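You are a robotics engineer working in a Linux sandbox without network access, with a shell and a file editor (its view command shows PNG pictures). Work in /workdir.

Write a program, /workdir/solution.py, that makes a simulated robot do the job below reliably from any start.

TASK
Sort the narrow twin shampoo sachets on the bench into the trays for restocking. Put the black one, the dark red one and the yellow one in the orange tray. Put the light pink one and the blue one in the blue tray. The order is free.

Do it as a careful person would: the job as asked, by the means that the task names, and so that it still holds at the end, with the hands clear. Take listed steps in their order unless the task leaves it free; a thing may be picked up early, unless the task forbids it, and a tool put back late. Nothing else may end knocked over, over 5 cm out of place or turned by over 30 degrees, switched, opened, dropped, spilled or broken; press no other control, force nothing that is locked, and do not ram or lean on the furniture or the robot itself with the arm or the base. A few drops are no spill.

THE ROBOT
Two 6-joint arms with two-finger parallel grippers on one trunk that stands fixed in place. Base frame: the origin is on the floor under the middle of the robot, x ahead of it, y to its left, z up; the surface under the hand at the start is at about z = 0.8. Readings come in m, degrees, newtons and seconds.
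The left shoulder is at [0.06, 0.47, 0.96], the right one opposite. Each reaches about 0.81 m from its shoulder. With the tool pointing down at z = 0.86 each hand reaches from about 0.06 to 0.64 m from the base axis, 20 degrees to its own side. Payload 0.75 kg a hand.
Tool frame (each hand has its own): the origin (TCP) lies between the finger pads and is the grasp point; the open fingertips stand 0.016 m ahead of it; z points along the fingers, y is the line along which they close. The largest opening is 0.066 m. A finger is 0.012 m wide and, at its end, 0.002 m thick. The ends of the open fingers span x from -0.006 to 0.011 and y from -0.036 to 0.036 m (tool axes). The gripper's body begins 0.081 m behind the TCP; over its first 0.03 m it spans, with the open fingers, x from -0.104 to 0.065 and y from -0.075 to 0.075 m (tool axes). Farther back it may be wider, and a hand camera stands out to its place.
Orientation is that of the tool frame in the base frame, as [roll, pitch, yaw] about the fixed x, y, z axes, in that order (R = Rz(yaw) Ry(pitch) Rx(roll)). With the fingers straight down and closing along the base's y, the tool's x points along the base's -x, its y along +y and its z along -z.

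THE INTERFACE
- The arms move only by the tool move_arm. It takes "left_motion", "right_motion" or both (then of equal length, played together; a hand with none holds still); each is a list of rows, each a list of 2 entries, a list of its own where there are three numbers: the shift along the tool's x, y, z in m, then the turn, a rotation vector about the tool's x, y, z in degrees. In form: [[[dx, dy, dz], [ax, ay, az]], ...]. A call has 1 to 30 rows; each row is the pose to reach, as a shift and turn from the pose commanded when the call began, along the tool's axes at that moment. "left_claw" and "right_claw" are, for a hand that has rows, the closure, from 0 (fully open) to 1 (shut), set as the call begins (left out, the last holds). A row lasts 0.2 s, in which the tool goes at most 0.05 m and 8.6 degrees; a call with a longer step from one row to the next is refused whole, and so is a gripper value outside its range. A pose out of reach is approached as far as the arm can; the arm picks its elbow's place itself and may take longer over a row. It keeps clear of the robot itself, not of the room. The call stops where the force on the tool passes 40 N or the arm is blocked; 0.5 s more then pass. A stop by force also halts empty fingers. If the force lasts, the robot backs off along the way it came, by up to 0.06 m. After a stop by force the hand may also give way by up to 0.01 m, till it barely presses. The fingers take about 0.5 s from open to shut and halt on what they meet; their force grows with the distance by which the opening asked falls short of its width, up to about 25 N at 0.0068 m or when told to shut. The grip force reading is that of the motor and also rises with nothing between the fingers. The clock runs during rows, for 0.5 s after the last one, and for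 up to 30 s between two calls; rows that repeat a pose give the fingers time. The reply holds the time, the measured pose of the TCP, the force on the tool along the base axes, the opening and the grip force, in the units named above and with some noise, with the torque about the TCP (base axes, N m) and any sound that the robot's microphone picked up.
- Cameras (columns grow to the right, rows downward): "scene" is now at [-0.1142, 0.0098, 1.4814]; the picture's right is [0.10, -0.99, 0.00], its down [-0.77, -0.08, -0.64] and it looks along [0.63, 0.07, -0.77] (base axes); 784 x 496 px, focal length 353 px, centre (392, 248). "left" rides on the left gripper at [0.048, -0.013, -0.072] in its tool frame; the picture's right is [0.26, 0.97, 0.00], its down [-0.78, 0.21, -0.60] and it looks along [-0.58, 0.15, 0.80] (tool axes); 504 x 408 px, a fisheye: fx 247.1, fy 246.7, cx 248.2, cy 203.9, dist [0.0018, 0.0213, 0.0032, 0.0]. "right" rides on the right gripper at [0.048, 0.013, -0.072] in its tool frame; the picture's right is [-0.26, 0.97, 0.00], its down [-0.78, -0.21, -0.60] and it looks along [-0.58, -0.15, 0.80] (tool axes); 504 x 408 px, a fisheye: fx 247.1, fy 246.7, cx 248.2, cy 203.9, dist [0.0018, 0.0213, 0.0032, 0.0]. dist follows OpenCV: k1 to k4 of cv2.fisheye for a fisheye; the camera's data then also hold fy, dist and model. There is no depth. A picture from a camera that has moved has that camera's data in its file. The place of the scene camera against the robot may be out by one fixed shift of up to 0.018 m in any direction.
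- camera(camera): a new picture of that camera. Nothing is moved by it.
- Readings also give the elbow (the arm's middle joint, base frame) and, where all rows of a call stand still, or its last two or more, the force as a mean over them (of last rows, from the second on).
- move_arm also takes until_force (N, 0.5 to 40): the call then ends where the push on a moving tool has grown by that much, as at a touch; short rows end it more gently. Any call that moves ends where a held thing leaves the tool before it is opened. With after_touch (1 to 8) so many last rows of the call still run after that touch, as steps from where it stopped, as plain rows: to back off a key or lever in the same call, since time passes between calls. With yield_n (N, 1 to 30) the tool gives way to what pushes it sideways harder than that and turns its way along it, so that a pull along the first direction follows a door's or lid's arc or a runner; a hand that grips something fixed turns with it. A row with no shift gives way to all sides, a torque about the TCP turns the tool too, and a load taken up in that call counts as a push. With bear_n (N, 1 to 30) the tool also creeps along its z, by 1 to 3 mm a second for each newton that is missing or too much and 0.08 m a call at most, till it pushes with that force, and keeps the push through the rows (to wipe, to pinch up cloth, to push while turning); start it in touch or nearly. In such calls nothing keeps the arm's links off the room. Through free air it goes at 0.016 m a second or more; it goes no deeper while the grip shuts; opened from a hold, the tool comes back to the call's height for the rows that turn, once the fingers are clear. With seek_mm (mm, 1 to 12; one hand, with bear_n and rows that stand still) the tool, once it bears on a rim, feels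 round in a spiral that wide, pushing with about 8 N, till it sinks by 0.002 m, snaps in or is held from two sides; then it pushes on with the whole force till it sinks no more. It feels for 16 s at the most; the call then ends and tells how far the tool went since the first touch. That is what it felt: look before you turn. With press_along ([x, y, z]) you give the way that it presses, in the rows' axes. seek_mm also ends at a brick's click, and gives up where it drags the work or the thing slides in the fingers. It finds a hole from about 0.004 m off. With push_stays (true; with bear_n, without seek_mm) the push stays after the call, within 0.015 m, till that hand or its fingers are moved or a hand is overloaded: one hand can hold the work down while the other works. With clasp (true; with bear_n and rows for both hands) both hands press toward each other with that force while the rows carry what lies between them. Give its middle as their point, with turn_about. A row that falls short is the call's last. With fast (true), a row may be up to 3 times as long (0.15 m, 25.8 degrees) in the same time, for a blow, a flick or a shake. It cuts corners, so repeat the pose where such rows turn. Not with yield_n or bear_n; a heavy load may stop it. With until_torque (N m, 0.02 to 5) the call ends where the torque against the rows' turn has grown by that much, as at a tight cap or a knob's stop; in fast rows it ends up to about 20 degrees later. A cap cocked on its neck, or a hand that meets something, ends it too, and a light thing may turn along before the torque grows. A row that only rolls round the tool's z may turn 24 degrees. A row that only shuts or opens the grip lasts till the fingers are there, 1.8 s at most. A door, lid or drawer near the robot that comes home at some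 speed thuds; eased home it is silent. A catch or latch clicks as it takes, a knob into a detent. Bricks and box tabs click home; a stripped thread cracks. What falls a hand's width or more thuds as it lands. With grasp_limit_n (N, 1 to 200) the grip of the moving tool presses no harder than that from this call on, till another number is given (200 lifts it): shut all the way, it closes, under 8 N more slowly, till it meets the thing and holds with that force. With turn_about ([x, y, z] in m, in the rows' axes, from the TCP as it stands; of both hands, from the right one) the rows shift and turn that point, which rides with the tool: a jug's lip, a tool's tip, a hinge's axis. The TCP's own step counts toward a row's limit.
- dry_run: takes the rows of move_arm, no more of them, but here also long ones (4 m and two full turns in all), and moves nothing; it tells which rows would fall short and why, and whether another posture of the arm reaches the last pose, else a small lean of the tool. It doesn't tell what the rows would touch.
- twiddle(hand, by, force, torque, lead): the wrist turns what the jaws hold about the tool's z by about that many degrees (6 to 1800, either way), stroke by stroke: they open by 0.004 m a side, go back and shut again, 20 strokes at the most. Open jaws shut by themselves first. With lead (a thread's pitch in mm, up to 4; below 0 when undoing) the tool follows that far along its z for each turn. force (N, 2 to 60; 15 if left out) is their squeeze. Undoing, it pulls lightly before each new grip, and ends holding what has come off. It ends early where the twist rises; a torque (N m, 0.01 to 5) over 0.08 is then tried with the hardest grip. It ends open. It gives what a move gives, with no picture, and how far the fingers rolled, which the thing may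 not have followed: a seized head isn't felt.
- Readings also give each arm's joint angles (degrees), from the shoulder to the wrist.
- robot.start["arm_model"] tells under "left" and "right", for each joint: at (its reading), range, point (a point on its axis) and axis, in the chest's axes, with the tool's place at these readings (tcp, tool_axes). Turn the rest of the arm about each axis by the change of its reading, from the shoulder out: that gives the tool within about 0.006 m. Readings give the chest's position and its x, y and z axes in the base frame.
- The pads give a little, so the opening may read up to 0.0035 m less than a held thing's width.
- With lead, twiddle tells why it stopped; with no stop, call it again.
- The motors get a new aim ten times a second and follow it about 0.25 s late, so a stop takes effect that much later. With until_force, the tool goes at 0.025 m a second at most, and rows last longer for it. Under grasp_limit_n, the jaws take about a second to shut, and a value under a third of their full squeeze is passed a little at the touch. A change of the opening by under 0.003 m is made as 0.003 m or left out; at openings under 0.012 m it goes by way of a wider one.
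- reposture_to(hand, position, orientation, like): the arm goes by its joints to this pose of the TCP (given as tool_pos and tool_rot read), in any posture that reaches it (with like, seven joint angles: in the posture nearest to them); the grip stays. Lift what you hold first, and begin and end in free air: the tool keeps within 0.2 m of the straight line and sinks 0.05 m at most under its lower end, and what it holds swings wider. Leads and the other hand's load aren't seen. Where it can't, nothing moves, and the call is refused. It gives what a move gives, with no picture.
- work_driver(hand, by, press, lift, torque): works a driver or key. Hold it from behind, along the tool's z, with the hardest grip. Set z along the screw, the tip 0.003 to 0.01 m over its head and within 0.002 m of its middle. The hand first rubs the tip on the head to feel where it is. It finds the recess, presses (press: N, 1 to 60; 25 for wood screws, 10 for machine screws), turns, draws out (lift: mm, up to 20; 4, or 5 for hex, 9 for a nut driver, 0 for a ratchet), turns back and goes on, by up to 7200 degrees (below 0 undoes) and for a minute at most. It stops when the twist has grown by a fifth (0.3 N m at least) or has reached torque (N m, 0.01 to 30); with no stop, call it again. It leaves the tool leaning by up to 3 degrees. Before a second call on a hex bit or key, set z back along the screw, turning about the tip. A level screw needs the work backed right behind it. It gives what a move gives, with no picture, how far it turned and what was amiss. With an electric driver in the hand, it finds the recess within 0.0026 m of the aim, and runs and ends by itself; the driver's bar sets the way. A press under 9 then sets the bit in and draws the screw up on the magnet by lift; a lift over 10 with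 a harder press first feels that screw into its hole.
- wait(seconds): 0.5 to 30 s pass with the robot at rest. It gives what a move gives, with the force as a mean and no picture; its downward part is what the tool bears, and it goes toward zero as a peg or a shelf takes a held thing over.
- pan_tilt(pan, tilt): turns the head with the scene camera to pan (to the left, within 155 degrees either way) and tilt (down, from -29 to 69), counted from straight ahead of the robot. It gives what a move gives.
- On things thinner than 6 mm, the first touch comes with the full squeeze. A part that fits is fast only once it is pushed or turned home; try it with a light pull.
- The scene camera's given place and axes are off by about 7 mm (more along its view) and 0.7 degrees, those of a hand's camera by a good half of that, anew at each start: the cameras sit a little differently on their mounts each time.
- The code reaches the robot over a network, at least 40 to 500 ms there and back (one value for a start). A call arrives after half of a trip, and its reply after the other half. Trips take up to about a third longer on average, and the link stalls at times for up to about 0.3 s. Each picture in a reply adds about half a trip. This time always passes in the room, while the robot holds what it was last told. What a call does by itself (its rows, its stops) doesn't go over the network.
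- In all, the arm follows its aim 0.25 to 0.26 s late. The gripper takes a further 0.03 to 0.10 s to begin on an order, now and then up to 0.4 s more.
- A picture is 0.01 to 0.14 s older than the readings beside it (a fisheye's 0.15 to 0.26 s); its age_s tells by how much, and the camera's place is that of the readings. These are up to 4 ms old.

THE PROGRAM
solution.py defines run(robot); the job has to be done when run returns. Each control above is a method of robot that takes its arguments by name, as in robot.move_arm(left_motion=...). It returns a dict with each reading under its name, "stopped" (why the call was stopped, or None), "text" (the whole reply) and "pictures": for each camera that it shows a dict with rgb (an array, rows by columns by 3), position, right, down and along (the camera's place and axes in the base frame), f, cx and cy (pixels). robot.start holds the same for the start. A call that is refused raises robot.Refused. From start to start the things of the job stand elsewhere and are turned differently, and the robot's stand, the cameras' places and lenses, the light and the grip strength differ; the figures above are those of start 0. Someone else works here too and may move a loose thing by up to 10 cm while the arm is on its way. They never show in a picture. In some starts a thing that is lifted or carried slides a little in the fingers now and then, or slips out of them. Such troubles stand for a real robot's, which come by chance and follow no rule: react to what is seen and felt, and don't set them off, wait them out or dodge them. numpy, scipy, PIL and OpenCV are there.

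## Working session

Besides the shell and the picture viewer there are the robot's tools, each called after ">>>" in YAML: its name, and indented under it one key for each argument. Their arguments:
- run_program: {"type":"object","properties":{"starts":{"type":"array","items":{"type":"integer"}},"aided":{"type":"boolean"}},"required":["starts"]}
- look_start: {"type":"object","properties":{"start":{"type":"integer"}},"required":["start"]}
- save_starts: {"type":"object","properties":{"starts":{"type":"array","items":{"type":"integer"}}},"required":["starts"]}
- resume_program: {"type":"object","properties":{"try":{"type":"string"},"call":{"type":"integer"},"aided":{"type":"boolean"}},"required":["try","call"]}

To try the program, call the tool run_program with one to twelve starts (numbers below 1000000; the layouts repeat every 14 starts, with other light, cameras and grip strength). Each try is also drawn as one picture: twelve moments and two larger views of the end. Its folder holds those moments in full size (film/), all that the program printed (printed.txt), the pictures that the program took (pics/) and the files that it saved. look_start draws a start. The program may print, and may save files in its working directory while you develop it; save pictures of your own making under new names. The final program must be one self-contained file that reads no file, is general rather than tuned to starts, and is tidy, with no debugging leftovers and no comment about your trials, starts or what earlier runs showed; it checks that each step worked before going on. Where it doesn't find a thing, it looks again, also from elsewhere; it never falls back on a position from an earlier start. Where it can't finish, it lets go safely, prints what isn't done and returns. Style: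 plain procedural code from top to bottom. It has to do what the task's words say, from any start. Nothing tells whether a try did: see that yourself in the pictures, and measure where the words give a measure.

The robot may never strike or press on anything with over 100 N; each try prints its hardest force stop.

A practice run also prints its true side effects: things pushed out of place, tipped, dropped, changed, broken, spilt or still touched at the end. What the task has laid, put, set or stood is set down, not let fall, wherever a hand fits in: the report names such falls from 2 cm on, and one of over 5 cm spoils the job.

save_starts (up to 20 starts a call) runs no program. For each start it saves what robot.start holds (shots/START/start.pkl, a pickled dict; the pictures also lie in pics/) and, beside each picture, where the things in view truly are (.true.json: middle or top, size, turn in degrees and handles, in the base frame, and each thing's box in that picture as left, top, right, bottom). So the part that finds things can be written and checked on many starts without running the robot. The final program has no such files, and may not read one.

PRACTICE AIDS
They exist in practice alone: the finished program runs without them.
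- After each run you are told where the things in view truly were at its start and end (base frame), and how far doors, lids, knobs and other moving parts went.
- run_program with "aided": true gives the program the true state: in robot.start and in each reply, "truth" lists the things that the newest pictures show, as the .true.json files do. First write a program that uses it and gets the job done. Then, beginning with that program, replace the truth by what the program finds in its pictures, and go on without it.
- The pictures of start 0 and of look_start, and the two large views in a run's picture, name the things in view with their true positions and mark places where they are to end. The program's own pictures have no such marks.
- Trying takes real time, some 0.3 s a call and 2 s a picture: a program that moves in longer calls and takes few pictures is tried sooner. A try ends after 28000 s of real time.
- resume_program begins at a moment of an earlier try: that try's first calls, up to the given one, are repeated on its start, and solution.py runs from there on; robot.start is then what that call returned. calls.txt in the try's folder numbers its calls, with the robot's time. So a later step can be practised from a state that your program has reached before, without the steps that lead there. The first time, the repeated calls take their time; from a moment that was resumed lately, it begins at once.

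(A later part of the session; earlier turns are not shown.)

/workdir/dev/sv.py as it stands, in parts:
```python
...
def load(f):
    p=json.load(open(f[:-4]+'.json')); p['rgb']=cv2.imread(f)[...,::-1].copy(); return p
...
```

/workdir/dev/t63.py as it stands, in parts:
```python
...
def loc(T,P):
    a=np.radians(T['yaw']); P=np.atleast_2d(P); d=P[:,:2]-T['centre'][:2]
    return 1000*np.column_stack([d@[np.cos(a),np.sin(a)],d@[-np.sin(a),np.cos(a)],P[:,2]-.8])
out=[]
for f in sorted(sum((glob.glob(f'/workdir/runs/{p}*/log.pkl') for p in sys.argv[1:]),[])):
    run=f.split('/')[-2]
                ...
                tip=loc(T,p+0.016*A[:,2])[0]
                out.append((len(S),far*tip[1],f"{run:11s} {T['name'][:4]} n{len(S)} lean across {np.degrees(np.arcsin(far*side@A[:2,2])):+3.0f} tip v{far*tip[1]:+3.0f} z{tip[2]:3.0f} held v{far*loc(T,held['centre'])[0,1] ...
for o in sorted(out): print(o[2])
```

```bash
cd /workdir/dev; grep -n "cleared" main_sweep.py; sed -n '/^def .*\(sweep\|clear\|push\)/,/^def deliver/p' main_sweep.py; ls -d ../runs/01[3-9]* ../runs/02[12]* | tr '\n' ' '; for r in ../runs/01[345]* ../runs/02[12]*; do echo == $r; wc -l < $r/solution.py; tail -12 $r/printed.txt | cut -c1-200; done
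```

```text
722:    has been cleared, it goes there.
725:    side = across_tray(tray, state["cleared"].get(name, np.zeros(2)))
998:            state["cleared"][name] = side
1054:             "trays": {}, "sachets": {}, "looks": {}, "tries": dict.fromkeys(GOALS, 0), "handled": set(), "done": [], "cleared": {}}
def hand_clearance(position, axes, opening, points):
    """The least distance of the points from the hand, taken as tapered blocks along the tool's z."""
    jaw = opening / 2
    blocks = [  # z, least x, most x and half width in y: at the back, then at the front
        ((-0.040, -0.027, 0.031, jaw + 0.027), (0.016, -0.006, 0.010, jaw + 0.003)),
        ((-0.075, -0.029, 0.032, jaw + 0.029), (-0.040, -0.029, 0.032, jaw + 0.028)),
        ((-0.200, -0.035, 0.035, 0.076), (-0.075, -0.035, 0.035, 0.076)),
        ((-0.095, 0.030, 0.066, 0.026), (-0.068, 0.030, 0.062, 0.026)),
        ((-0.140, -0.118, -0.030, 0.023), (-0.097, -0.108, -0.030, 0.023))]
    x, y, z = ((points - position) @ axes).T
    least = np.inf
    for back, front in blocks:
        low, high, half = (np.interp(z, [back[0], front[0]], [back[i], front[i]]) for i in (1, 2, 3))
        over = np.array([np.maximum(low - x, x - high), np.abs(y) - half, np.maximum(back[0] - z, z - front[0])])
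        least = min(least, (np.linalg.norm(np.maximum(over, 0), axis=0) + np.minimum(over.max(0), 0)).min())
    return least


# ---------------------------------------------------------------- the arms

def shoulder(state, hand):
    start = state["robot"].start
    return np.add(start["chest position"], start["arm_model"][hand]["point"][1])


def true_tilt(state, hand, position):
    """The rotation from the hand as it is read to the hand as its camera has found it to hang."""
    return leaning(turn(bearing(position - shoulder(state, hand))) @ state["tilt"][hand])


def wrist_offset(state, hand, position, axes):
    """The way from the shoulder to the wrist, as the motors have it."""
    return position - WRIST_TO_TCP * true_tilt(state, hand, position).T @ axes[:, 2] - shoulder(state, hand)


def wrist_roll(state, hand, position, axes):
    """The angle of the last joint in this pose, or None where the arm doesn't get there with ease."""
    wrist = wrist_offset(state, hand, position, axes)
    span = np.linalg.norm(wrist)
    if not 0.2 < span < REACH + 0.001:
        return None
    rise = np.arcsin(wrist[2] / span) - np.arccos((FOREARM ** 2 + span ** 2 - UPPER_ARM ** 2) / (2 * FOREARM * span))
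    forearm = np.append(turn(bearing(wrist))[:, 0] * np.cos(rise), np.sin(rise))
    if not -0.45 < forearm @ axes[:, 2] < 0.93:
        return None
    neutral = np.cross(np.cross(forearm, axes[:, 2]), axes[:, 2])
    roll = bearing(neutral @ axes)
    return roll if abs(roll) < 160 else None


def least_lean(state, hand, position, reach=EASY_REACH, short=0.0):
    """The smallest outward lean with which the fingers reach the position, or point at it from so far short."""
    way = position - shoulder(state, hand)
    length, lever = np.linalg.norm(way), WRIST_TO_TCP + short
    spare = np.arccos(np.clip((length ** 2 + lever ** 2 - reach ** 2) / (2 * lever * length), -1, 1))
    lean = np.degrees(np.arccos(-way[2] / length) - spare) + state["tilt"][hand][0]
    return turn(bearing(way))[:, 0] * max(0.0, lean)


def within_reach(state, hand, position, axes, reach=REACH):
    """The position, drawn toward the shoulder as far as the arm's length demands."""
    wrist = wrist_offset(state, hand, position, axes)
    excess = np.hypot(*wrist[:2]) - np.sqrt(reach ** 2 - wrist[2] ** 2)
    return position - max(0.0, excess) * np.append(turn(bearing(wrist))[:, 0], 0)


def read_pose(state, hand):
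    reading = state["reading"]
    return (np.array(reading[hand + "_tool_pos"]),
            Rotation.from_euler("xyz", reading[hand + "_tool_rot"], degrees=True).as_matrix())


def pose(state, hand):
    position, axes = read_pose(state, hand)
    return position, true_tilt(state, hand, position) @ axes


def opening(state, hand):
    return state["reading"][hand + "_opening"]


def move(state, hand, position, axes, step=0.03):
    """Moves the hand along a line, by that step a row, turning it the way that its wrist allows."""
    begin, begin_axes = pose(state, hand)
    position = np.asarray(position, float)
    (yaw0, lean0), (yaw1, lean1) = yaw_and_lean(begin_axes), yaw_and_lean(axes)
    arm0 = bearing(wrist_offset(state, hand, begin, begin_axes))
    arm1 = bearing(wrist_offset(state, hand, position, axes))
    spin = wrap(yaw1 - arm1 - 180) - wrap(yaw0 - arm0 - 180) + wrap(arm1 - arm0)
    length, swing = np.linalg.norm(position - begin), np.linalg.norm(lean1 - lean0)
    count = int(max(length / step, np.hypot(spin, swing) / 6.5, (length + WRIST_TO_TCP * np.radians(swing)) / 0.04)) + 1
    way = []
    for part in np.arange(1, count + 1) / count:
        point = begin + part * (position - begin)
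        point_axes = tool_axes(yaw0 + part * spin, lean0 + part * (lean1 - lean0))
        way.append((within_reach(state, hand, point, point_axes), true_tilt(state, hand, point).T @ point_axes))
    way.append(way[-1])
    origin, origin_axes = read_pose(state, hand)
    while way:
        piece, way = way[:30], way[30:]
        rows = [[((point - origin) @ origin_axes).tolist(),
                 Rotation.from_matrix(origin_axes.T @ point_axes).as_rotvec(degrees=True).tolist()]
                for point, point_axes in piece]
        state["reading"] = state["robot"].move_arm(**{hand + "_motion": rows})
        if state["reading"]["stopped"]:
            return
        origin, origin_axes = piece[-1]


def arrive(state, hand, position, axes, step=0.03, within=0.008):
    """Moves the hand, and again where it was stopped or friction has left it short. Tells whether it got there."""
    for _ in range(3):
        move(state, hand, position, axes, step)
        if np.linalg.norm(pose(state, hand)[0] - within_reach(state, hand, position, axes)) < within:
            return True
    return False


def stand(state, hand, rows, **options):
    """Keeps the hand's aim for so many rows, while the options act."""
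    state["reading"] = state["robot"].move_arm(**{hand + "_motion": [[[0, 0, 0], [0, 0, 0]]] * rows}, **options)


def line_up(state, hand, point, axes):
    """Brings the hand over the point, most exactly along the line on which the fingers close."""
    for _ in range(5):
        position, now = pose(state, hand)
        along, across = (point - position[:2]) @ axes[:2, :2]
        if abs(along) < 0.006 and abs(across) < 0.002 and abs(now[:, 1] @ axes[:, 2]) < 0.02:
            return
        move(state, hand, [*point, position[2]], axes)


def feel_down(state, hand, expected):
    """Lets the hand sink till its fingertips bear lightly on something. Tells whether they do.

    A halt well above the expected height may be the joints' friction, so it has to last.
    """
    halts = 0
    for _ in range(10):
        before, axes = pose(state, hand)
        stand(state, hand, 5, bear_n=TOUCH_FORCE, press_along=(-axes[2]).tolist())
        height = pose(state, hand)[0][2]
        halts = halts + 1 if before[2] - height < 0.0015 else 0
        if halts > (height > expected + 0.004):
            return True
    return False


def lift(state, hand, height):
    position, axes = pose(state, hand)
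    if position[2] < height - 0.01:
        arrive(state, hand, np.array([*position[:2], height]), axes)


def set_opening(state, hand, width):
    for _ in range(3):
        stand(state, hand, 1, **{hand + "_claw": 1 - width / FULL_OPENING})
        if not state["reading"]["stopped"] and opening(state, hand) > width - 0.004:
            return


def pinch(state, hand):
    """Closes the fingers, easing their tips off the surface as far as they stick on it. Tells whether they closed."""
    ease = np.clip(state["reading"][hand + "_wrist_force"][2] / 2000, 0.003, 0.007)
    for rise in (ease, 0.003, 0.003):
        position, axes = pose(state, hand)
        move(state, hand, position + [0, 0, rise], axes)
        set_opening(state, hand, PINCH_OPENING)
        print("    pinch", round(rise, 4), (pose(state, hand)[0] - position).round(4), opening(state, hand), state["reading"][hand + "_finger_force"])
        if opening(state, hand) < PINCH_OPENING + 0.005:
            break
    return opening(state, hand) < 0.02


def park(state, hand):
    """Takes the hand up and to its own side, out of the other arm's way and the scene camera's view."""
    place = shoulder(state, hand) + [0.16, 0, 0.17]
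    if np.linalg.norm(pose(state, hand)[0] - place) > 0.05:
        lift(state, hand, CARRY_Z - 0.02)
        move(state, hand, place, tool_axes(180))


# ---------------------------------------------------------------- pictures

def project(picture, points):
    x, y, z = np.moveaxis((points - picture["position"]) @ picture["axes"], -1, 0)
    if picture.get("model") == "fisheye":
        radius = np.hypot(x, y) + 1e-9
        angle = np.arctan2(radius, z)
        scale = angle * np.polyval([*picture["dist"][::-1], 1], angle ** 2) / radius
    else:
        scale = 1 / np.maximum(z, 1e-6)
    return np.stack([picture["cx"] + picture["f"] * scale * x,
                     picture["cy"] + picture.get("fy", picture["f"]) * scale * y], -1)


def take_picture(state, camera):
    """A new picture, with each pixel's redness, yellowness and lightness counted from those of the bench's wood."""
    picture = dict(state["robot"].camera(camera=camera)["pictures"][camera])
    picture["position"] = np.array(picture["position"], float)
    picture["axes"] = np.column_stack([picture["right"], picture["down"], picture["along"]])
    red, green, blue = np.moveaxis(np.log(cv2.GaussianBlur(np.float32(picture["rgb"]), (0, 0), 0.7) + 8), -1, 0)
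    tones = np.dstack([red - green, green - blue, (red + green + blue) / 3])
    sample = tones[::3, ::3].reshape(-1, 3)
    sample = sample[sample[:, 2] > 3.9]
    wood = state["wood"].get(camera, np.array([0.28, 0.44, 4.65]))
    for radius in (0.14, 0.10, 0.08, 0.06):
        alike = sample[np.abs(sample[:, :2] - wood[:2]).max(1) < radius]
        if len(alike) > 600:
            wood = np.median(alike, axis=0)
    state["wood"][camera] = wood
    picture["tones"] = np.float32(tones - wood)
    picture["open"] = np.ones(tones.shape[:2], np.uint8)
    return picture


def measure_mount(state, hand, picture):
    """Finds from the open fingertips in the picture how far the camera sits off its given place on the hand."""
    position, axes = read_pose(state, hand)
    jaw = opening(state, hand) / 2
    _, patches = cv2.connectedComponents(np.uint8(picture["tones"][..., 2] < -0.62), connectivity=4)
    tips, seen = [], []
    for side in (-1, 1):
        tip = np.array([0.008, side * (jaw + 0.001), 0.017])
        local = np.array([tip, tip + [0.001, -side * 0.0007, 0.001], [0.002, side * (jaw + 0.004), 0]])
        expected, beyond, pad = project(picture, position + local @ axes.T)
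        column, row = np.round(pad).astype(int)
        around = patches[row - 8:row + 9, column - 8:column + 9]
        if not around.any():
            return
        pixels = np.argwhere(patches == np.bincount(around[around > 0]).argmax())[:, ::-1]
        pixels = pixels[np.linalg.norm(pixels - expected, axis=1) < 50]
        if not len(pixels):
            return
        outward = pixels @ (beyond - expected) / np.linalg.norm(beyond - expected)
        tips.append(tip)
        seen.append(pixels[outward > outward.max() - 1.5].mean(0))
    fit = least_squares(lambda shift: (project(picture, position + (tips + shift) @ axes.T) - seen).ravel(),
                        np.zeros(3), x_scale=0.001)
    if np.abs(fit.fun).max() < 2 and np.abs(fit.x).max() < 0.014:
        state["mount"][hand].append(fit.x)


def hand_picture(state, hand):
    """A picture from the hand, with the camera's place corrected and the fingers masked."""
    picture = take_picture(state, hand)
    if opening(state, hand) > FULL_OPENING - 0.002:
        measure_mount(state, hand, picture)
    position, read_axes = read_pose(state, hand)
    axes = pose(state, hand)[1]
    mount = np.median(state["mount"][hand], axis=0) if state["mount"][hand] else 0
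    picture["position"] = position + axes @ ((picture["position"] - position) @ read_axes - mount)
    picture["axes"] = axes @ read_axes.T @ picture["axes"]
    jaw = opening(state, hand) / 2
    for side in (-1, 1):
        outline = np.array([[x, side * (jaw + thick), z]
                            for z, low, high, width in zip(np.linspace(0.017, -0.05, 12), np.linspace(-0.006, -0.031, 12),
                                                           np.linspace(0.009, 0.033, 12), np.linspace(0.003, 0.031, 12))
                            for x in (low, high) for thick in (0, width)])
        pixels = np.int32(project(picture, position + outline @ axes.T))
        pixels = np.vstack([pixels, pixels + [0, len(picture["open"])]])
        cv2.fillConvexPoly(picture["open"], cv2.convexHull(pixels), 0)
    rows, columns = np.indices(picture["open"].shape)
    picture["open"][np.hypot(columns - picture["cx"], rows - picture["cy"]) > picture["f"] * 1.05] = 0
    picture["open"] = cv2.erode(picture["open"], np.ones((7, 7), np.uint8))
    return picture


def colour_masks(tones, blur):
    """Sorts pixels by colour. Pink and dark red are told apart by their surroundings, blur pixels wide."""
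    red, yellow, light = np.moveaxis(tones, -1, 0)
    reddish = (red - yellow > 0.33) & (red > -0.12) & (yellow < -0.2) & (yellow > -0.62 - 0.3 * red)
    pinkish = cv2.GaussianBlur(np.float32(reddish * (light - red + 0.3)), (0, 0), blur) > 0
    purple = (red > -0.2) & (yellow < -0.62 - 0.3 * red)
    deep_blue = (red < -0.48) & (yellow < 0.52 * red - 0.31)
    blue = (red < -0.35) & (yellow < -0.28) & (light > -0.9) & ~deep_blue
    grey = (red + yellow < -0.33) & (red > -0.42) & (red < 0) & (yellow < -0.15) & ~(reddish | blue)
    black = (grey & (light < -0.3)) | ((light < -0.85) & (red < 0.05) & ~deep_blue & ~blue)
    return {"yellow": (yellow > 0.33) & (red > -0.33) & (red < 0.17) & (light > -0.7),
            "light pink": reddish & pinkish, "dark red": reddish & ~pinkish, "blue": blue, "black": black,
            "orange tray": (red > 0.24) & (yellow > -0.08), "blue tray": deep_blue, "pale": grey & ~black,
            "back": grey, "purple": purple,
            "wood": ((np.abs(red) < 0.17) & (np.abs(yellow) < 0.25) & (red + yellow > -0.27) & (light > -0.85)
                     & (np.abs(red - 0.6 * yellow) < 0.16))}


def holds(state, hand):
    """Whether the closed fingers feel a sachet or, failing that, the camera sees something stick out of them."""
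    if opening(state, hand) > 0.02:
        return False
    if state["reading"][hand + "_finger_force"] > 0.35:
        return True
    picture = take_picture(state, hand)
    position, axes = read_pose(state, hand)
    beside_tips = np.array(list(product(np.linspace(0.015, 0.03, 8), np.linspace(-0.006, 0.006, 7), [0.012])))
< truncated lines 301-775 >
...ng(state, hand, FULL_OPENING)
        lift(state, hand, position[2] + 0.045)
    return False


def lay_on_bench(state, hand, spot):
    """Sets the held sachet down at a free spot and lets go."""
    position = np.append(spot[:2], BENCH_Z + 0.03)
    options = [tool_axes(spot[2] + flip, least_lean(state, hand, position + [0, 0, 0.03])) for flip in (0, 180)]
    axes = min(options, key=lambda option: abs(wrist_roll(state, hand, position, option) or 180))
    position[2] = BENCH_Z + 0.005 + tip_depth(axes, FULL_OPENING)
    lift(state, hand, CARRY_Z)
    arrive(state, hand, np.append(position[:2], CARRY_Z), axes)
    arrive(state, hand, position + [0, 0, 0.03], axes)
    arrive(state, hand, position, axes, 0.008, 0.004)
    set_opening(state, hand, FULL_OPENING)


def look_at_tray(state, hand, name, tray, yaw):
    """Hovers with the tray's near end in the camera's view. Gives the tray's spot, or None."""
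    aim = np.append(tray[:2] + 0.06 * turn(yaw)[:, 0], RIM_Z)
    lean = max(least_lean(state, hand, aim, short=0.11), least_lean(state, hand, np.append(tray[:2], RIM_Z), REACH),
               key=np.linalg.norm)
    axes = tool_axes(yaw, lean)
    position = aim - 0.11 * axes[:, 2]
    position[2] = max(position[2], CARRY_Z)
    lift(state, hand, RIM_Z + 0.05)
    arrive(state, hand, within_reach(state, hand, position, axes, EASY_REACH), axes)
    return sight_tray(state, hand, name, tray)


def hover_over(state, hand, name, tray, position, axes):
    """Lines the hand up high over a pose in the tray and looks again. Gives the pose's position, put right, or None."""
    above = np.append(position[:2], RIM_Z + 0.06)
    yaw, lean = yaw_and_lean(axes)
    above_axes = tool_axes(yaw, lean + least_lean(state, hand, above) - least_lean(state, hand, position, REACH))
    arrive(state, hand, above, above_axes)
    close = sight_tray(state, hand, name, tray)  # from here only its long sides show
    print("  close", None if close is None else close.round(4))
    sideways = turn(tray[2])[:, 1]
    drift = 0.0 if close is None else (close - tray)[:2] @ sideways
    if abs(drift) > 0.015:
        return None
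    position = position + np.append(drift * sideways, 0)
    line_up(state, hand, position[:2], above_axes)
    return position


def place(state, hand, name):
    """Carries the held sachet into the tray and lets go there. Tells whether it did."""
    tray = state["trays"][name] + bias(state)
    plan = plan_approach(state, hand, name)
    for _ in range(5):
        if plan is None or not holds(state, hand):
            return False
        expected, tray = tray, look_at_tray(state, hand, name, tray, yaw_and_lean(plan[2])[0])
        print("  tray", None if tray is None else tray.round(4))
        if tray is None or not holds(state, hand):
            return False
        note_offset(state, tray, state["trays"][name])
        plan = plan_release(state, hand, name, tray, state["overhang"])
        if plan is None or gap(tray, expected) > 0.03 or skew(tray, expected) > 10:
            continue
        axes = plan[2]
        position = hover_over(state, hand, name, tray, plan[1], axes)
        if position is None:
            continue

        above, above_axes = pose(state, hand)
        move(state, hand, position + [0, 0, 0.03], axes, 0.01)
        arrive(state, hand, position, axes, 0.008, 0.004)
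        miss = pose(state, hand)[0] - position
        print("  release", round(plan[0], 1), position.round(4), miss.round(4), np.round(yaw_and_lean(axes)[1]), state["reading"][hand + "_finger_force"])
        down = np.linalg.norm(miss) < 0.015
        if down:
            set_opening(state, hand, RELEASE_OPENING)
            stand(state, hand, 3)
        arrive(state, hand, above, above_axes)
        if down:
            return True
    return False


def look_into_tray(state, hand, name):
    """Opens the empty hand and looks with it into the tray. Gives the tray's spot, or None."""
    plan = plan_approach(state, hand, name)
    if plan is None:
        return None
    set_opening(state, hand, FULL_OPENING)
    return look_at_tray(state, hand, name, state["trays"][name] + bias(state), yaw_and_lean(plan[2])[0])


def sweep(state, hand, name, tray, side):
    """Pushes what lies in the tray away from that side, with the shut fingertips just off the floor."""
    plan = plan_sweep(state, hand, tray, side)
    if plan is None:
        return
    stroke, position, axes = plan
    position = hover_over(state, hand, name, tray, position, axes)
    if position is None:
        return
    set_opening(state, hand, PINCH_OPENING)
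    above, above_axes = pose(state, hand)
    move(state, hand, position + [0, 0, 0.04], axes, 0.01)
    arrive(state, hand, position + [0, 0, 0.012], axes, 0.008, 0.004)
    if feel_down(state, hand, position[2]):
        position[2] = pose(state, hand)[0][2] + 0.003
        print("  sweep", round(stroke, 3), position.round(4), (pose(state, hand)[0] - position).round(4), np.round(yaw_and_lean(axes)[1]))
        for _ in range(5):
            if pose(state, hand)[0][2] < position[2] - 0.0015:
                move(state, hand, np.append(pose(state, hand)[0][:2], position[2] + 0.001), axes)
        for part in (1 / 3, 2 / 3, 1):
            move(state, hand, position - np.append(part * stroke * side, 0), axes, 0.007)
    arrive(state, hand, np.append(pose(state, hand)[0][:2], above[2]), above_axes)


def clear_far_side(state, hand, name, tray):
    """Moves the tray's first sachet to the near wall, so that no more than two have to lie on each other."""
    side = across_tray(tray, tray[:2] - shoulder(state, hand)[:2])
    for attempt in range(3):
        lane = tray + np.append((LANE + 0.005) * side, 0)
        area = area_on_floor(state["picture"], lane, [TRAY_FLOOR[0], 0.02], [*GOALS, "back"])
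        print("  far side", round(area, 2))
        if area < 0.12:
            state["cleared"][name] = side
            return
        if attempt < 2:
            sweep(state, hand, name, tray, side)
            tray = look_into_tray(state, hand, name)
            if tray is None:
                return
            side = across_tray(tray, side)


def check_and_tidy(state, hand, colour):
    """Counts the sachet as done if it is seen in its tray, and makes room there if two more are to come."""
    name = GOALS[colour]
    tray = look_into_tray(state, hand, name)
    if tray is not None:
        print("  in tray", {look: round(float(area_on_floor(state["picture"], tray, TRAY_FLOOR, [look])), 2) for look in [*GOALS, "back"]})
    if tray is not None and area_on_floor(state["picture"], tray, TRAY_FLOOR, [colour, "back"]) > 0.2:
        state["done"].append(colour)
        if sum(goal == name and other not in state["done"] for other, goal in GOALS.items()) >= 2:
            clear_far_side(state, hand, name, tray)


def next_job(state):
    """Looks, if need be from several places, for a sachet that can be moved on: (colour, hand, handover), or None."""
    tries = state["tries"]
    for viewpoint in VIEWPOINTS:
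        survey(state, viewpoint)
        jobs = [(job[0] + 20 * tries[colour], colour, *job[1:]) for colour in state["sachets"]
                if tries[colour] < TRIES and (job := plan_job(state, colour)) is not None]
        if jobs:
            return min(jobs, key=lambda job: job[0])[1:]
        if len(state["done"]) == len(GOALS):
            break
    return None


def sort_sachets(state):
    while (job := next_job(state)) is not None:
        colour, hand, handover = job
        state["tries"][colour] += 1
        print(job, state["reading"]["time_s"])
        got_it = pick(state, hand, colour)
        if got_it and handover is not None:
            lay_on_bench(state, hand, handover + bias(state))
        elif got_it:
            if not place(state, hand, GOALS[colour]) and holds(state, hand):
                lay_on_bench(state, hand, state["origin"])
            else:
                check_and_tidy(state, hand, colour)
        if opening(state, hand) < FULL_OPENING - 0.002:
            set_opening(state, hand, FULL_OPENING)


def run(robot):
    state = {"robot": robot, "reading": robot.start, "wood": {}, "tilt": {hand: np.zeros(2) for hand in HANDS},
             "mount": {hand: [] for hand in HANDS}, "offsets": [],
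             "trays": {}, "sachets": {}, "looks": {}, "tries": dict.fromkeys(GOALS, 0), "handled": set(), "done": [], "cleared": {}}
    for hand in HANDS:
        hand_picture(state, hand)
    sort_sachets(state)
    for hand in HANDS:
        park(state, hand)
    for colour, goal in GOALS.items():
        if colour not in state["done"]:
            print(f"Not done: the {colour} sachet isn't seen in the {goal}.")
../runs/013_start13 ../runs/014_start20 ../runs/015_start23 ../runs/016_start13 ../runs/016_start16 ../runs/016_start18 ../runs/016_start20 ../runs/016_start21 ../runs/016_start22 ../runs/017_start28 ../runs/017_start29 ../runs/017_start30 ../runs/017_start31 ../runs/017_start32 ../runs/017_start33 ../runs/017_start34 ../runs/018_start19 ../runs/018_start24 ../runs/019_start19 ../runs/019_start24 ../runs/021_start32 ../runs/022_start32 == ../runs/013_start13
27
start z54 op4 F2 (670,213) 24/47 z46 top60 c[51 53 29 30] | (666,215) 42/43 z14 top22 c[12  9 10 12] | (665,203) 48/48 z9 top19 c[ 9  6  6 11]
jaw z52 op12 F-1 (669,220) 23/42 z45 top59 c[53 44 25 31] | (666,215) 43/43 z14 top23 c[12 12 10 12] | (664,203) 48/48 z9 top19 c[ 9  6  6 11]
jaw z51 op16 F-0 (670,221) 21/41 z43 top59 c[55 43 33 30] | (666,215) 43/43 z14 top23 c[12 12 12 12] | (665,203) 48/48 z9 top19 c[ 9  6  6 11]
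jaw z51 op20 F-0 (670,219) 21/42 z43 top61 c[58 45 31 31] | (666,215) 43/43 z13 top23 c[12 12 10 12] | (664,203) 48/48 z9 top19 c[ 9  5  5 11]
jaw z51 op25 F2 (673,214) 39/40 z19 top29 c[14 12 12 17] | (666,215) 42/44 z12 top21 c[11 12  8 12] | (665,203) 47/48 z9 top18 c[ 7  8  6 11]
jaw z50 op31 F-1 (664,239) 39/41 z21 top42 c[23 10 12 39] | (658,235) 43/43 z15 top31 c[20  9  8 27] | (660,224) 48/49 z11 top21 c[12  8 12 10]
jaw z51 op38 F3 (673,228) 21/31 z22 top48 c[13 33 29 12] | (670,219) 17/24 z20 top50 c[31 12  7 12] | (674,206) 35/48 z16 top32 c[26  7 12  9]
jaw z50 op46 F-0 (679,219) 28/33 z14 top24 c[21  8 11 21] | (673,211) 9/33 z21 top44 c[17 42 19 17] | (675,200) 17/47 z14 top32 c[13 26 16  9]
jaw z50 op54 F-1 (680,218) 29/34 z15 top25 c[12 10  9 23] | (675,208) 8/18 z23 top46 c[18 32 24 26] | (675,201) 16/48 z14 top29 c[15  7 22  9]
up z82 op54 F-9 (679,222) 21/30 z13 top24 c[12 12 12 15] | (673,213) 8/25 z20 top49 c[14 12 32 15] | (674,205) 8/50 z13 top30 c[16 10 18  9]
end z84 op54 F-7 (675,228) 21/23 z14 top25 c[12 11 16 20] | (671,216) 26/36 z20 top41 c[38 15 37 16] | (671,210) 13/48 z13 top23 c[15 15 18 11]
== ../runs/014_start20
27
start z55 op4 F4 (633,102) 48/48 z14 top24 c[ 5 12 12  8] | (627,121) 15/23 z49 top83 c[58 54 41 34] | (613,104) 49/49 z8 top15 c[7 7 9 8]
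jaw z54 op12 F-2 (633,102) 48/50 z19 top44 c[ 7 11 40 20] | (632,115) 28/44 z18 top48 c[15 12 45 19] | (613,103) 43/49 z10 top19 c[12 10 10  8]
jaw z54 op16 F-1 (631,101) 43/48 z19 top34 c[ 9 16 29 26] | (632,113) 23/25 z19 top53 c[12 12 15 27] | (613,103) 42/49 z13 top21 c[16 18 12  7]
jaw z54 op20 F-0 (629,109) 44/45 z20 top44 c[11 10 40 33] | (630,119) 20/36 z15 top30 c[22 14 12 17] | (613,108) 35/47 z14 top26 c[ 9 13 17 19]
jaw z54 op25 F-1 (637,98) 46/47 z19 top40 c[ 5 12 36 34] | (642,106) 18/19 z15 top30 c[14 16 14 12] | (622,101) 35/48 z13 top23 c[12 18 14 10]
jaw z55 op31 F-1 (639,102) 42/47 z19 top47 c[ 9  8 44 36] | (643,109) 20/30 z14 top29 c[21 19  9 13] | (624,105) 35/42 z13 top28 c[ 7 12 22 10]
jaw z55 op38 F-2 (636,94) 36/47 z20 top39 c[24 16 34 23] | (641,103) 8/33 z17 top37 c[24 13 16 24] | (623,100) 32/43 z14 top28 c[24 21 12  8]
jaw z54 op46 F2 (632,82) 38/42 z20 top34 c[23 16 29 20] | (636,93) 19/29 z19 top36 c[32 11 17 23] | (618,85) 21/42 z15 top29 c[19 23 12  6]
jaw z54 op54 F-1 (632,86) 41/45 z18 top39 c[16 20 34  8] | (635,96) 13/36 z17 top35 c[22 11 23 16] | (618,90) 5/49 z14 top28 c[ 8 23 12 10]
up z79 op54 F-6 (631,101) 38/44 z21 top45 c[37 10 32 40] | (630,111) 12/42 z16 top41 c[11 14  9 36] | (617,99) 8/50 z15 top36 c[ 9  8 32 11]
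end z81 op54 F-6 (611,137) 14/43 z21 top54 c[13 11 22 52] | (609,144) 12/40 z15 top36 c[11 12 12 28] | (600,127) 7/52 z16 top30 c[ 6  8 22 14]
== ../runs/015_start23
27
start z50 op4 F4 (530,83) 48/49 z15 top22 c[ 9 12 12 12] | (508,67) 26/44 z36 top53 c[34 46 21 13] | (528,74) 47/48 z9 top17 c[ 8  6 10  8]
jaw z46 op12 F1 (530,83) 48/49 z14 top22 c[ 9 12 11 12] | (509,68) 30/44 z33 top50 c[39 38 16 13] | (528,74) 47/48 z9 top17 c[ 8  6 10  8]
jaw z45 op16 F-0 (530,83) 48/49 z14 top21 c[10 12 11 12] | (508,68) 33/44 z32 top50 c[42 43 11 13] | (528,74) 48/48 z9 top17 c[ 8  7 10  7]
jaw z44 op20 F4 (530,82) 48/49 z14 top21 c[11 12  9 12] | (509,67) 35/44 z31 top51 c[45 44  8 12] | (528,74) 48/48 z9 top17 c[ 8  7 10  6]
jaw z41 op26 F3 (530,83) 48/49 z14 top21 c[10 12  9 12] | (509,68) 37/44 z27 top43 c[38 37  8 14] | (528,74) 48/48 z9 top17 c[ 8  7 10  6]
jaw z41 op31 F1 (530,82) 48/49 z14 top21 c[11 12  8 12] | (509,68) 37/44 z21 top33 c[24 24  8 12] | (528,74) 48/48 z9 top17 c[ 8  7 10  6]
jaw z41 op38 F2 (530,83) 48/49 z14 top21 c[12 12  7 12] | (508,68) 41/44 z16 top25 c[21 15  8 18] | (527,74) 48/48 z8 top17 c[8 7 7 7]
jaw z41 op46 F2 (528,84) 47/49 z15 top22 c[12 15  7 12] | (506,69) 44/44 z17 top34 c[30 21  9 24] | (526,74) 47/48 z9 top17 c[ 7  6  9 11]
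jaw z41 op54 F1 (527,82) 42/48 z17 top26 c[20 20  8 10] | (509,66) 32/45 z17 top39 c[31 26 19  7] | (527,73) 41/49 z11 top21 c[ 8  8  8 12]
up z73 op54 F-7 (521,82) 34/49 z18 top33 c[21 29  9 12] | (505,67) 19/37 z16 top33 c[10 12 24 11] | (523,73) 34/49 z11 top20 c[12 10  7 12]
end z76 op54 F-6 (509,93) 16/24 z21 top40 c[12 18 36 17] | (502,80) 25/40 z13 top23 c[ 7 13 10 13] | (512,83) 13/41 z23 top58 c[ 7 13 18 56]
== ../runs/021_start32
9
[0.5711, 0.0036, 0.8449] 0.034 None
[0.5713, 0.0036, 0.845] 0.034 None
[0.5725, 0.0124, 0.846] 0.034 None
[0.5746, 0.0114, 0.8684] 0.034 None
[0.5749, 0.0114, 0.8703] 0.052 None
[0.5761, 0.0112, 0.9109] 0.052 None
[0.5765, 0.0114, 0.9112] 0.066 None
[0.4903, 0.0526, 0.9603] 0.066 None
== ../runs/022_start32
24
295.2 [0.5712, 0.0036, 0.845] 0.006 0.4 None
296.2 [0.5713, 0.0039, 0.845] 0.012 0.1 None
297.5 [0.5714, 0.0039, 0.8449] 0.02 0.1 None
298.5 [0.5713, 0.0039, 0.8449] 0.034 0.1 None
299.5 [0.5715, 0.0039, 0.845] 0.034 0.1 None
301.2 [0.569, 0.0066, 0.8487] 0.034 0.0 None
302.6 [0.5684, 0.0075, 0.859] 0.034 0.0 None
304.1 [0.5676, 0.0079, 0.8688] 0.034 0.0 None
305.3 [0.5683, 0.0071, 0.8741] 0.045 0.0 None
307.1 [0.5699, 0.0064, 0.9332] 0.045 0.1 None
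308.1 [0.5699, 0.0064, 0.9334] 0.066 0.0 None
309.4 [0.5603, 0.0074, 0.9395] 0.066 0.1 stopped in row 3 (left hand): the force on the tool passed its limit at 40 N (the readings are from after the stop); the commanded pose is now the measured one
```

```bash
cd /workdir/dev; cat > t64.py <<'EOF'
import sys,pickle,glob,numpy as np,cv2
exec(open('t63.py').read().replace("out.append((len(S),far*tip[1],","out.append((len(S),far*tip[1],ce*[1,far,1],abs(side@way)/np.linalg.norm(way),").replace("for o in sorted(out): print(o[2])","").replace("sys.argv[1:]","['016','017','020','023','025','026']"))
def mask(c):
    m=np.zeros((80,110),np.uint8); cv2.fillConvexPoly(m,cv2.convexHull(np.int32(np.round(c[:,:2]/2+[55,40]))),1); return m>0
near=[mask(o[2]) for o in out if o[1]<0]; far=[mask(o[2]) for o in out if o[1]>0]
print(len(near),len(far))
rng=np.random.default_rng(0)
def draw(l):
    m=l[rng.integers(len(l))]; return m[:,::-1] if rng.random()<.5 else m
for name,ls in (('near far far',(near,far,far)),('near near far',(near,near,far)),('far far far',(far,far,far))):
    A=np.array([4*(draw(ls[0])&draw(ls[1])&draw(ls[2])).sum() for _ in range(4000)])
    print(name,[(t,round((A>t).mean(),2)) for t in (0,100,300,600,1000)])
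rows=pickle.load(open('rel.pkl','rb')); res=[]
for run,i,h,T,p,held,oth,mv in rows:
    if len(oth)!=2 or len(mv)<2: continue
    a,b,c=(mask(loc(T,x['corners'])) for x in (*oth,held))
    hc=loc(T,held['centre'])[0]; g=np.dstack(np.meshgrid(np.arange(110)*2-110,np.arange(80)*2-80)); box=(np.abs(g[...,0]-hc[0])<67)&(np.abs(g[...,1]-hc[1])<24)
    res.append((4*(a&b).sum(),4*(a&b&box).sum(),round(1000*np.median(mv)),run))
for r in sorted(res,key=lambda r:r[1]): print(r)
EOF
python t64.py
```

```text
44 46
near far far [(0, np.float64(0.54)), (100, np.float64(0.44)), (300, np.float64(0.34)), (600, np.float64(0.23)), (1000, np.float64(0.16))]
near near far [(0, np.float64(0.62)), (100, np.float64(0.52)), (300, np.float64(0.43)), (600, np.float64(0.32)), (1000, np.float64(0.2))]
far far far [(0, np.float64(0.84)), (100, np.float64(0.81)), (300, np.float64(0.77)), (600, np.float64(0.71)), (1000, np.float64(0.65))]
(np.int64(276), np.int64(0), 0, '016_start13')
(np.int64(0), np.int64(0), 0, '016_start16')
(np.int64(1648), np.int64(0), 0, '016_start18')
(np.int64(0), np.int64(0), 0, '016_start20')
(np.int64(0), np.int64(0), 0, '016_start21')
(np.int64(0), np.int64(0), 0, '016_start22')
(np.int64(0), np.int64(0), 0, '020_start31')
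(np.int64(0), np.int64(0), 0, '020_start34')
(np.int64(12), np.int64(0), 0, '020_start36')
(np.int64(264), np.int64(0), 0, '020_start39')
(np.int64(616), np.int64(16), 0, '020_start30')
(np.int64(28), np.int64(28), 0, '023_start35')
(np.int64(328), np.int64(60), 0, '023_start41')
(np.int64(636), np.int64(192), 118, '020_start35')
(np.int64(1252), np.int64(248), 0, '025_start52')
(np.int64(956), np.int64(424), 23, '023_start32')
(np.int64(1324), np.int64(528), 0, '023_start30')
(np.int64(884), np.int64(884), 35, '026_start52')
(np.int64(1052), np.int64(1052), 18, '020_start32')
(np.int64(1080), np.int64(1080), 129, '023_start34')
(np.int64(1496), np.int64(1452), 127, '012_start16')
(np.int64(1972), np.int64(1972), 78, '020_start41')
(np.int64(2556), np.int64(2524), 0, '010_start12')
(np.int64(3724), np.int64(3088), 0, '010_start17')
(np.int64(5772), np.int64(3096), 27, '012_start23')
(np.int64(3256), np.int64(3128), 0, '023_start36')
(np.int64(5860), np.int64(3600), 40, '012_start20')
(np.int64(5136), np.int64(3904), 26, '012_start21')
(np.int64(4368), np.int64(4056), 43, '012_start22')
(np.int64(5448), np.int64(4452), 0, '012_start25')
(np.int64(4812), np.int64(4588), 0, '012_start13')
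```

```bash
cd /workdir/dev; cat > t65.py <<'EOF'
exec(open('t64.py').read().split("for name,ls in")[0])
def rect(u,v,a=0):
    c=np.array([[-67,-23.5],[67,-23.5],[67,23.5],[-67,23.5]]); t=np.radians(a); return mask(c@np.array([[np.cos(t),np.sin(t)],[-np.sin(t),np.cos(t)]])+[u,v])
def rep(name,A): A=np.array(A); print(f'{name:34s}',[(t,float(round((A>t).mean(),2))) for t in (150,400,1000)])
N=np.array(near+[m[:,::-1] for m in near]); F=np.array(far+[m[:,::-1] for m in far])
def risk(region,P): return (4*(P&region).sum((1,2))>150).mean()
rep('now',[4*(draw(near)&draw(far)&draw(far)).sum() for _ in range(3000)])
A=[]
for _ in range(1500):
    o=draw(near)&draw(far); P=min((F,N),key=lambda P:risk(o,P)); A.append(4*(o&P[rng.integers(len(P))]).sum())
rep('third lane by sight',A)
for v in (-28,-33,-36,-40):
    rep(f'first swept to {v}',[4*(rect(rng.normal(0,10),v)&draw(far)&draw(far)).sum() for _ in range(3000)])
rep('first two swept to -33 (third far)',[4*(rect(rng.normal(0,10),-33)&rect(rng.normal(0,10),-33)&draw(far)).sum() for _ in range(3000)])
rep('first two swept to +33 (third near)',[4*(rect(rng.normal(0,10),33)&rect(rng.normal(0,10),33)&draw(near)).sum() for _ in range(3000)])
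rep('first -33, second +28',[4*(rect(rng.normal(0,10),-33)&rect(rng.normal(0,10),28,rng.normal(0,5))&draw(far)).sum() for _ in range(3000)])
EOF
python t65.py; sed -n '/^def plan_sweep/,/^def plan_approach/p' main_sweep.py | head -40
```

```text
44 46
now                                [(150, 0.41), (400, 0.3), (1000, 0.16)]
third lane by sight                [(150, 0.32), (400, 0.21), (1000, 0.08)]
first swept to -28                 [(150, 0.09), (400, 0.05), (1000, 0.01)]
first swept to -33                 [(150, 0.06), (400, 0.03), (1000, 0.01)]
first swept to -36                 [(150, 0.06), (400, 0.03), (1000, 0.01)]
first swept to -40                 [(150, 0.03), (400, 0.02), (1000, 0.01)]
first two swept to -33 (third far) [(150, 0.33), (400, 0.22), (1000, 0.13)]
first two swept to +33 (third near) [(150, 0.42), (400, 0.27), (1000, 0.18)]
first -33, second +28              [(150, 0.0), (400, 0.0), (1000, 0.0)]
def plan_sweep(state, hand, tray, side):
    """How the shut fingers go down by the wall on that side and sweep across, as (stroke, position, axes), or None."""
    rim = rim_points(tray)
    strokes = np.arange(0, 0.063, 0.004)
    plans = []
    for along, flip in product((0, -0.015, 0.015), (0, 180)):
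        tips = tray[:2] + (TRAY_FLOOR[1] - 0.009) * side + along * turn(tray[2])[:, 0]
        lean = least_lean(state, hand, np.append(tips, FLOOR_Z + 0.03))
        axes = tool_axes(tray[2] + flip, lean + max(0, 18 - lean @ side) * side)
        position = np.append(tips, FLOOR_Z) - FINGERTIP * axes[:, 2]
        roll = wrist_roll(state, hand, position, axes)
        room = [hand_clearance(position - np.append(stroke * side, 0), axes, 0, rim) for stroke in strokes]
        stroke = strokes[np.minimum.accumulate(room) > 0.006].max(initial=0)
        if roll is not None and stroke > 0.035:
            plans.append((stroke - 0.5 * abs(along) - 0.0001 * abs(roll), stroke, position, axes))
    return max(plans, key=lambda plan: plan[0])[1:] if plans else None


def plan_approach(state, hand, name):
```

```bash
cd /workdir/dev; cat ed.py; sed -n '/^def shows_in_tray/,/^def empty_hand/p' main.py
```

```text
import re
class Ed:
    def __init__(s,f='main.py'): s.f=f; s.s=open(f).read()
    def rep(s,a,b):
        assert s.s.count(a)==1,(s.s.count(a),a)
        s.s=s.s.replace(a,b)
    def _m(s,name):
        m=re.search(r'^def %s\(.*?(?=^\n\n|\Z)'%name,s.s,re.S|re.M); assert m,name
        return m
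    def func(s,name,new):
        m=s._m(name); s.s=s.s[:m.start()]+new.strip('\n')+'\n'+s.s[m.end():]
    def before(s,name,new):
        m=s._m(name); s.s=s.s[:m.start()]+new.strip('\n')+'\n\n\n'+s.s[m.start():]
    def drop(s,name):
        m=s._m(name); s.s=s.s[:m.start()]+s.s[m.end()+2:]
    def save(s): open(s.f,'w').write(s.s)
def shows_in_tray(state, hand, name, looks):
    """Looks with the empty hand whether a sachet with one of these looks lies in the tray."""
    plan = plan_approach(state, hand, name)
    if plan is None:
        return False
    set_opening(state, hand, FULL_OPENING)
    tray = look_at_tray(state, hand, name, state["trays"][name] + bias(state), yaw_and_lean(plan[2])[0])
    if tray is None:
        return False
    print("  in tray", {look: round(float(area_in_tray(state["picture"], tray, [look])), 2) for look in [*GOALS, "back"]})
    return area_in_tray(state["picture"], tray, looks) > 0.2


def deliver(state, hand, colour):
    """Takes the held sachet to its tray, and notes whether it was let go and is seen there."""
    name = GOALS[colour]
    let_go = place(state, hand, name)
    if holds(state, hand):
        return
    seen = shows_in_tray(state, hand, name, [colour, "back"] if let_go else [colour])
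    if let_go or seen:
        state["done"][colour] = seen
        state["first hand"].setdefault(name, hand)


def empty_hand(state, hand):
```

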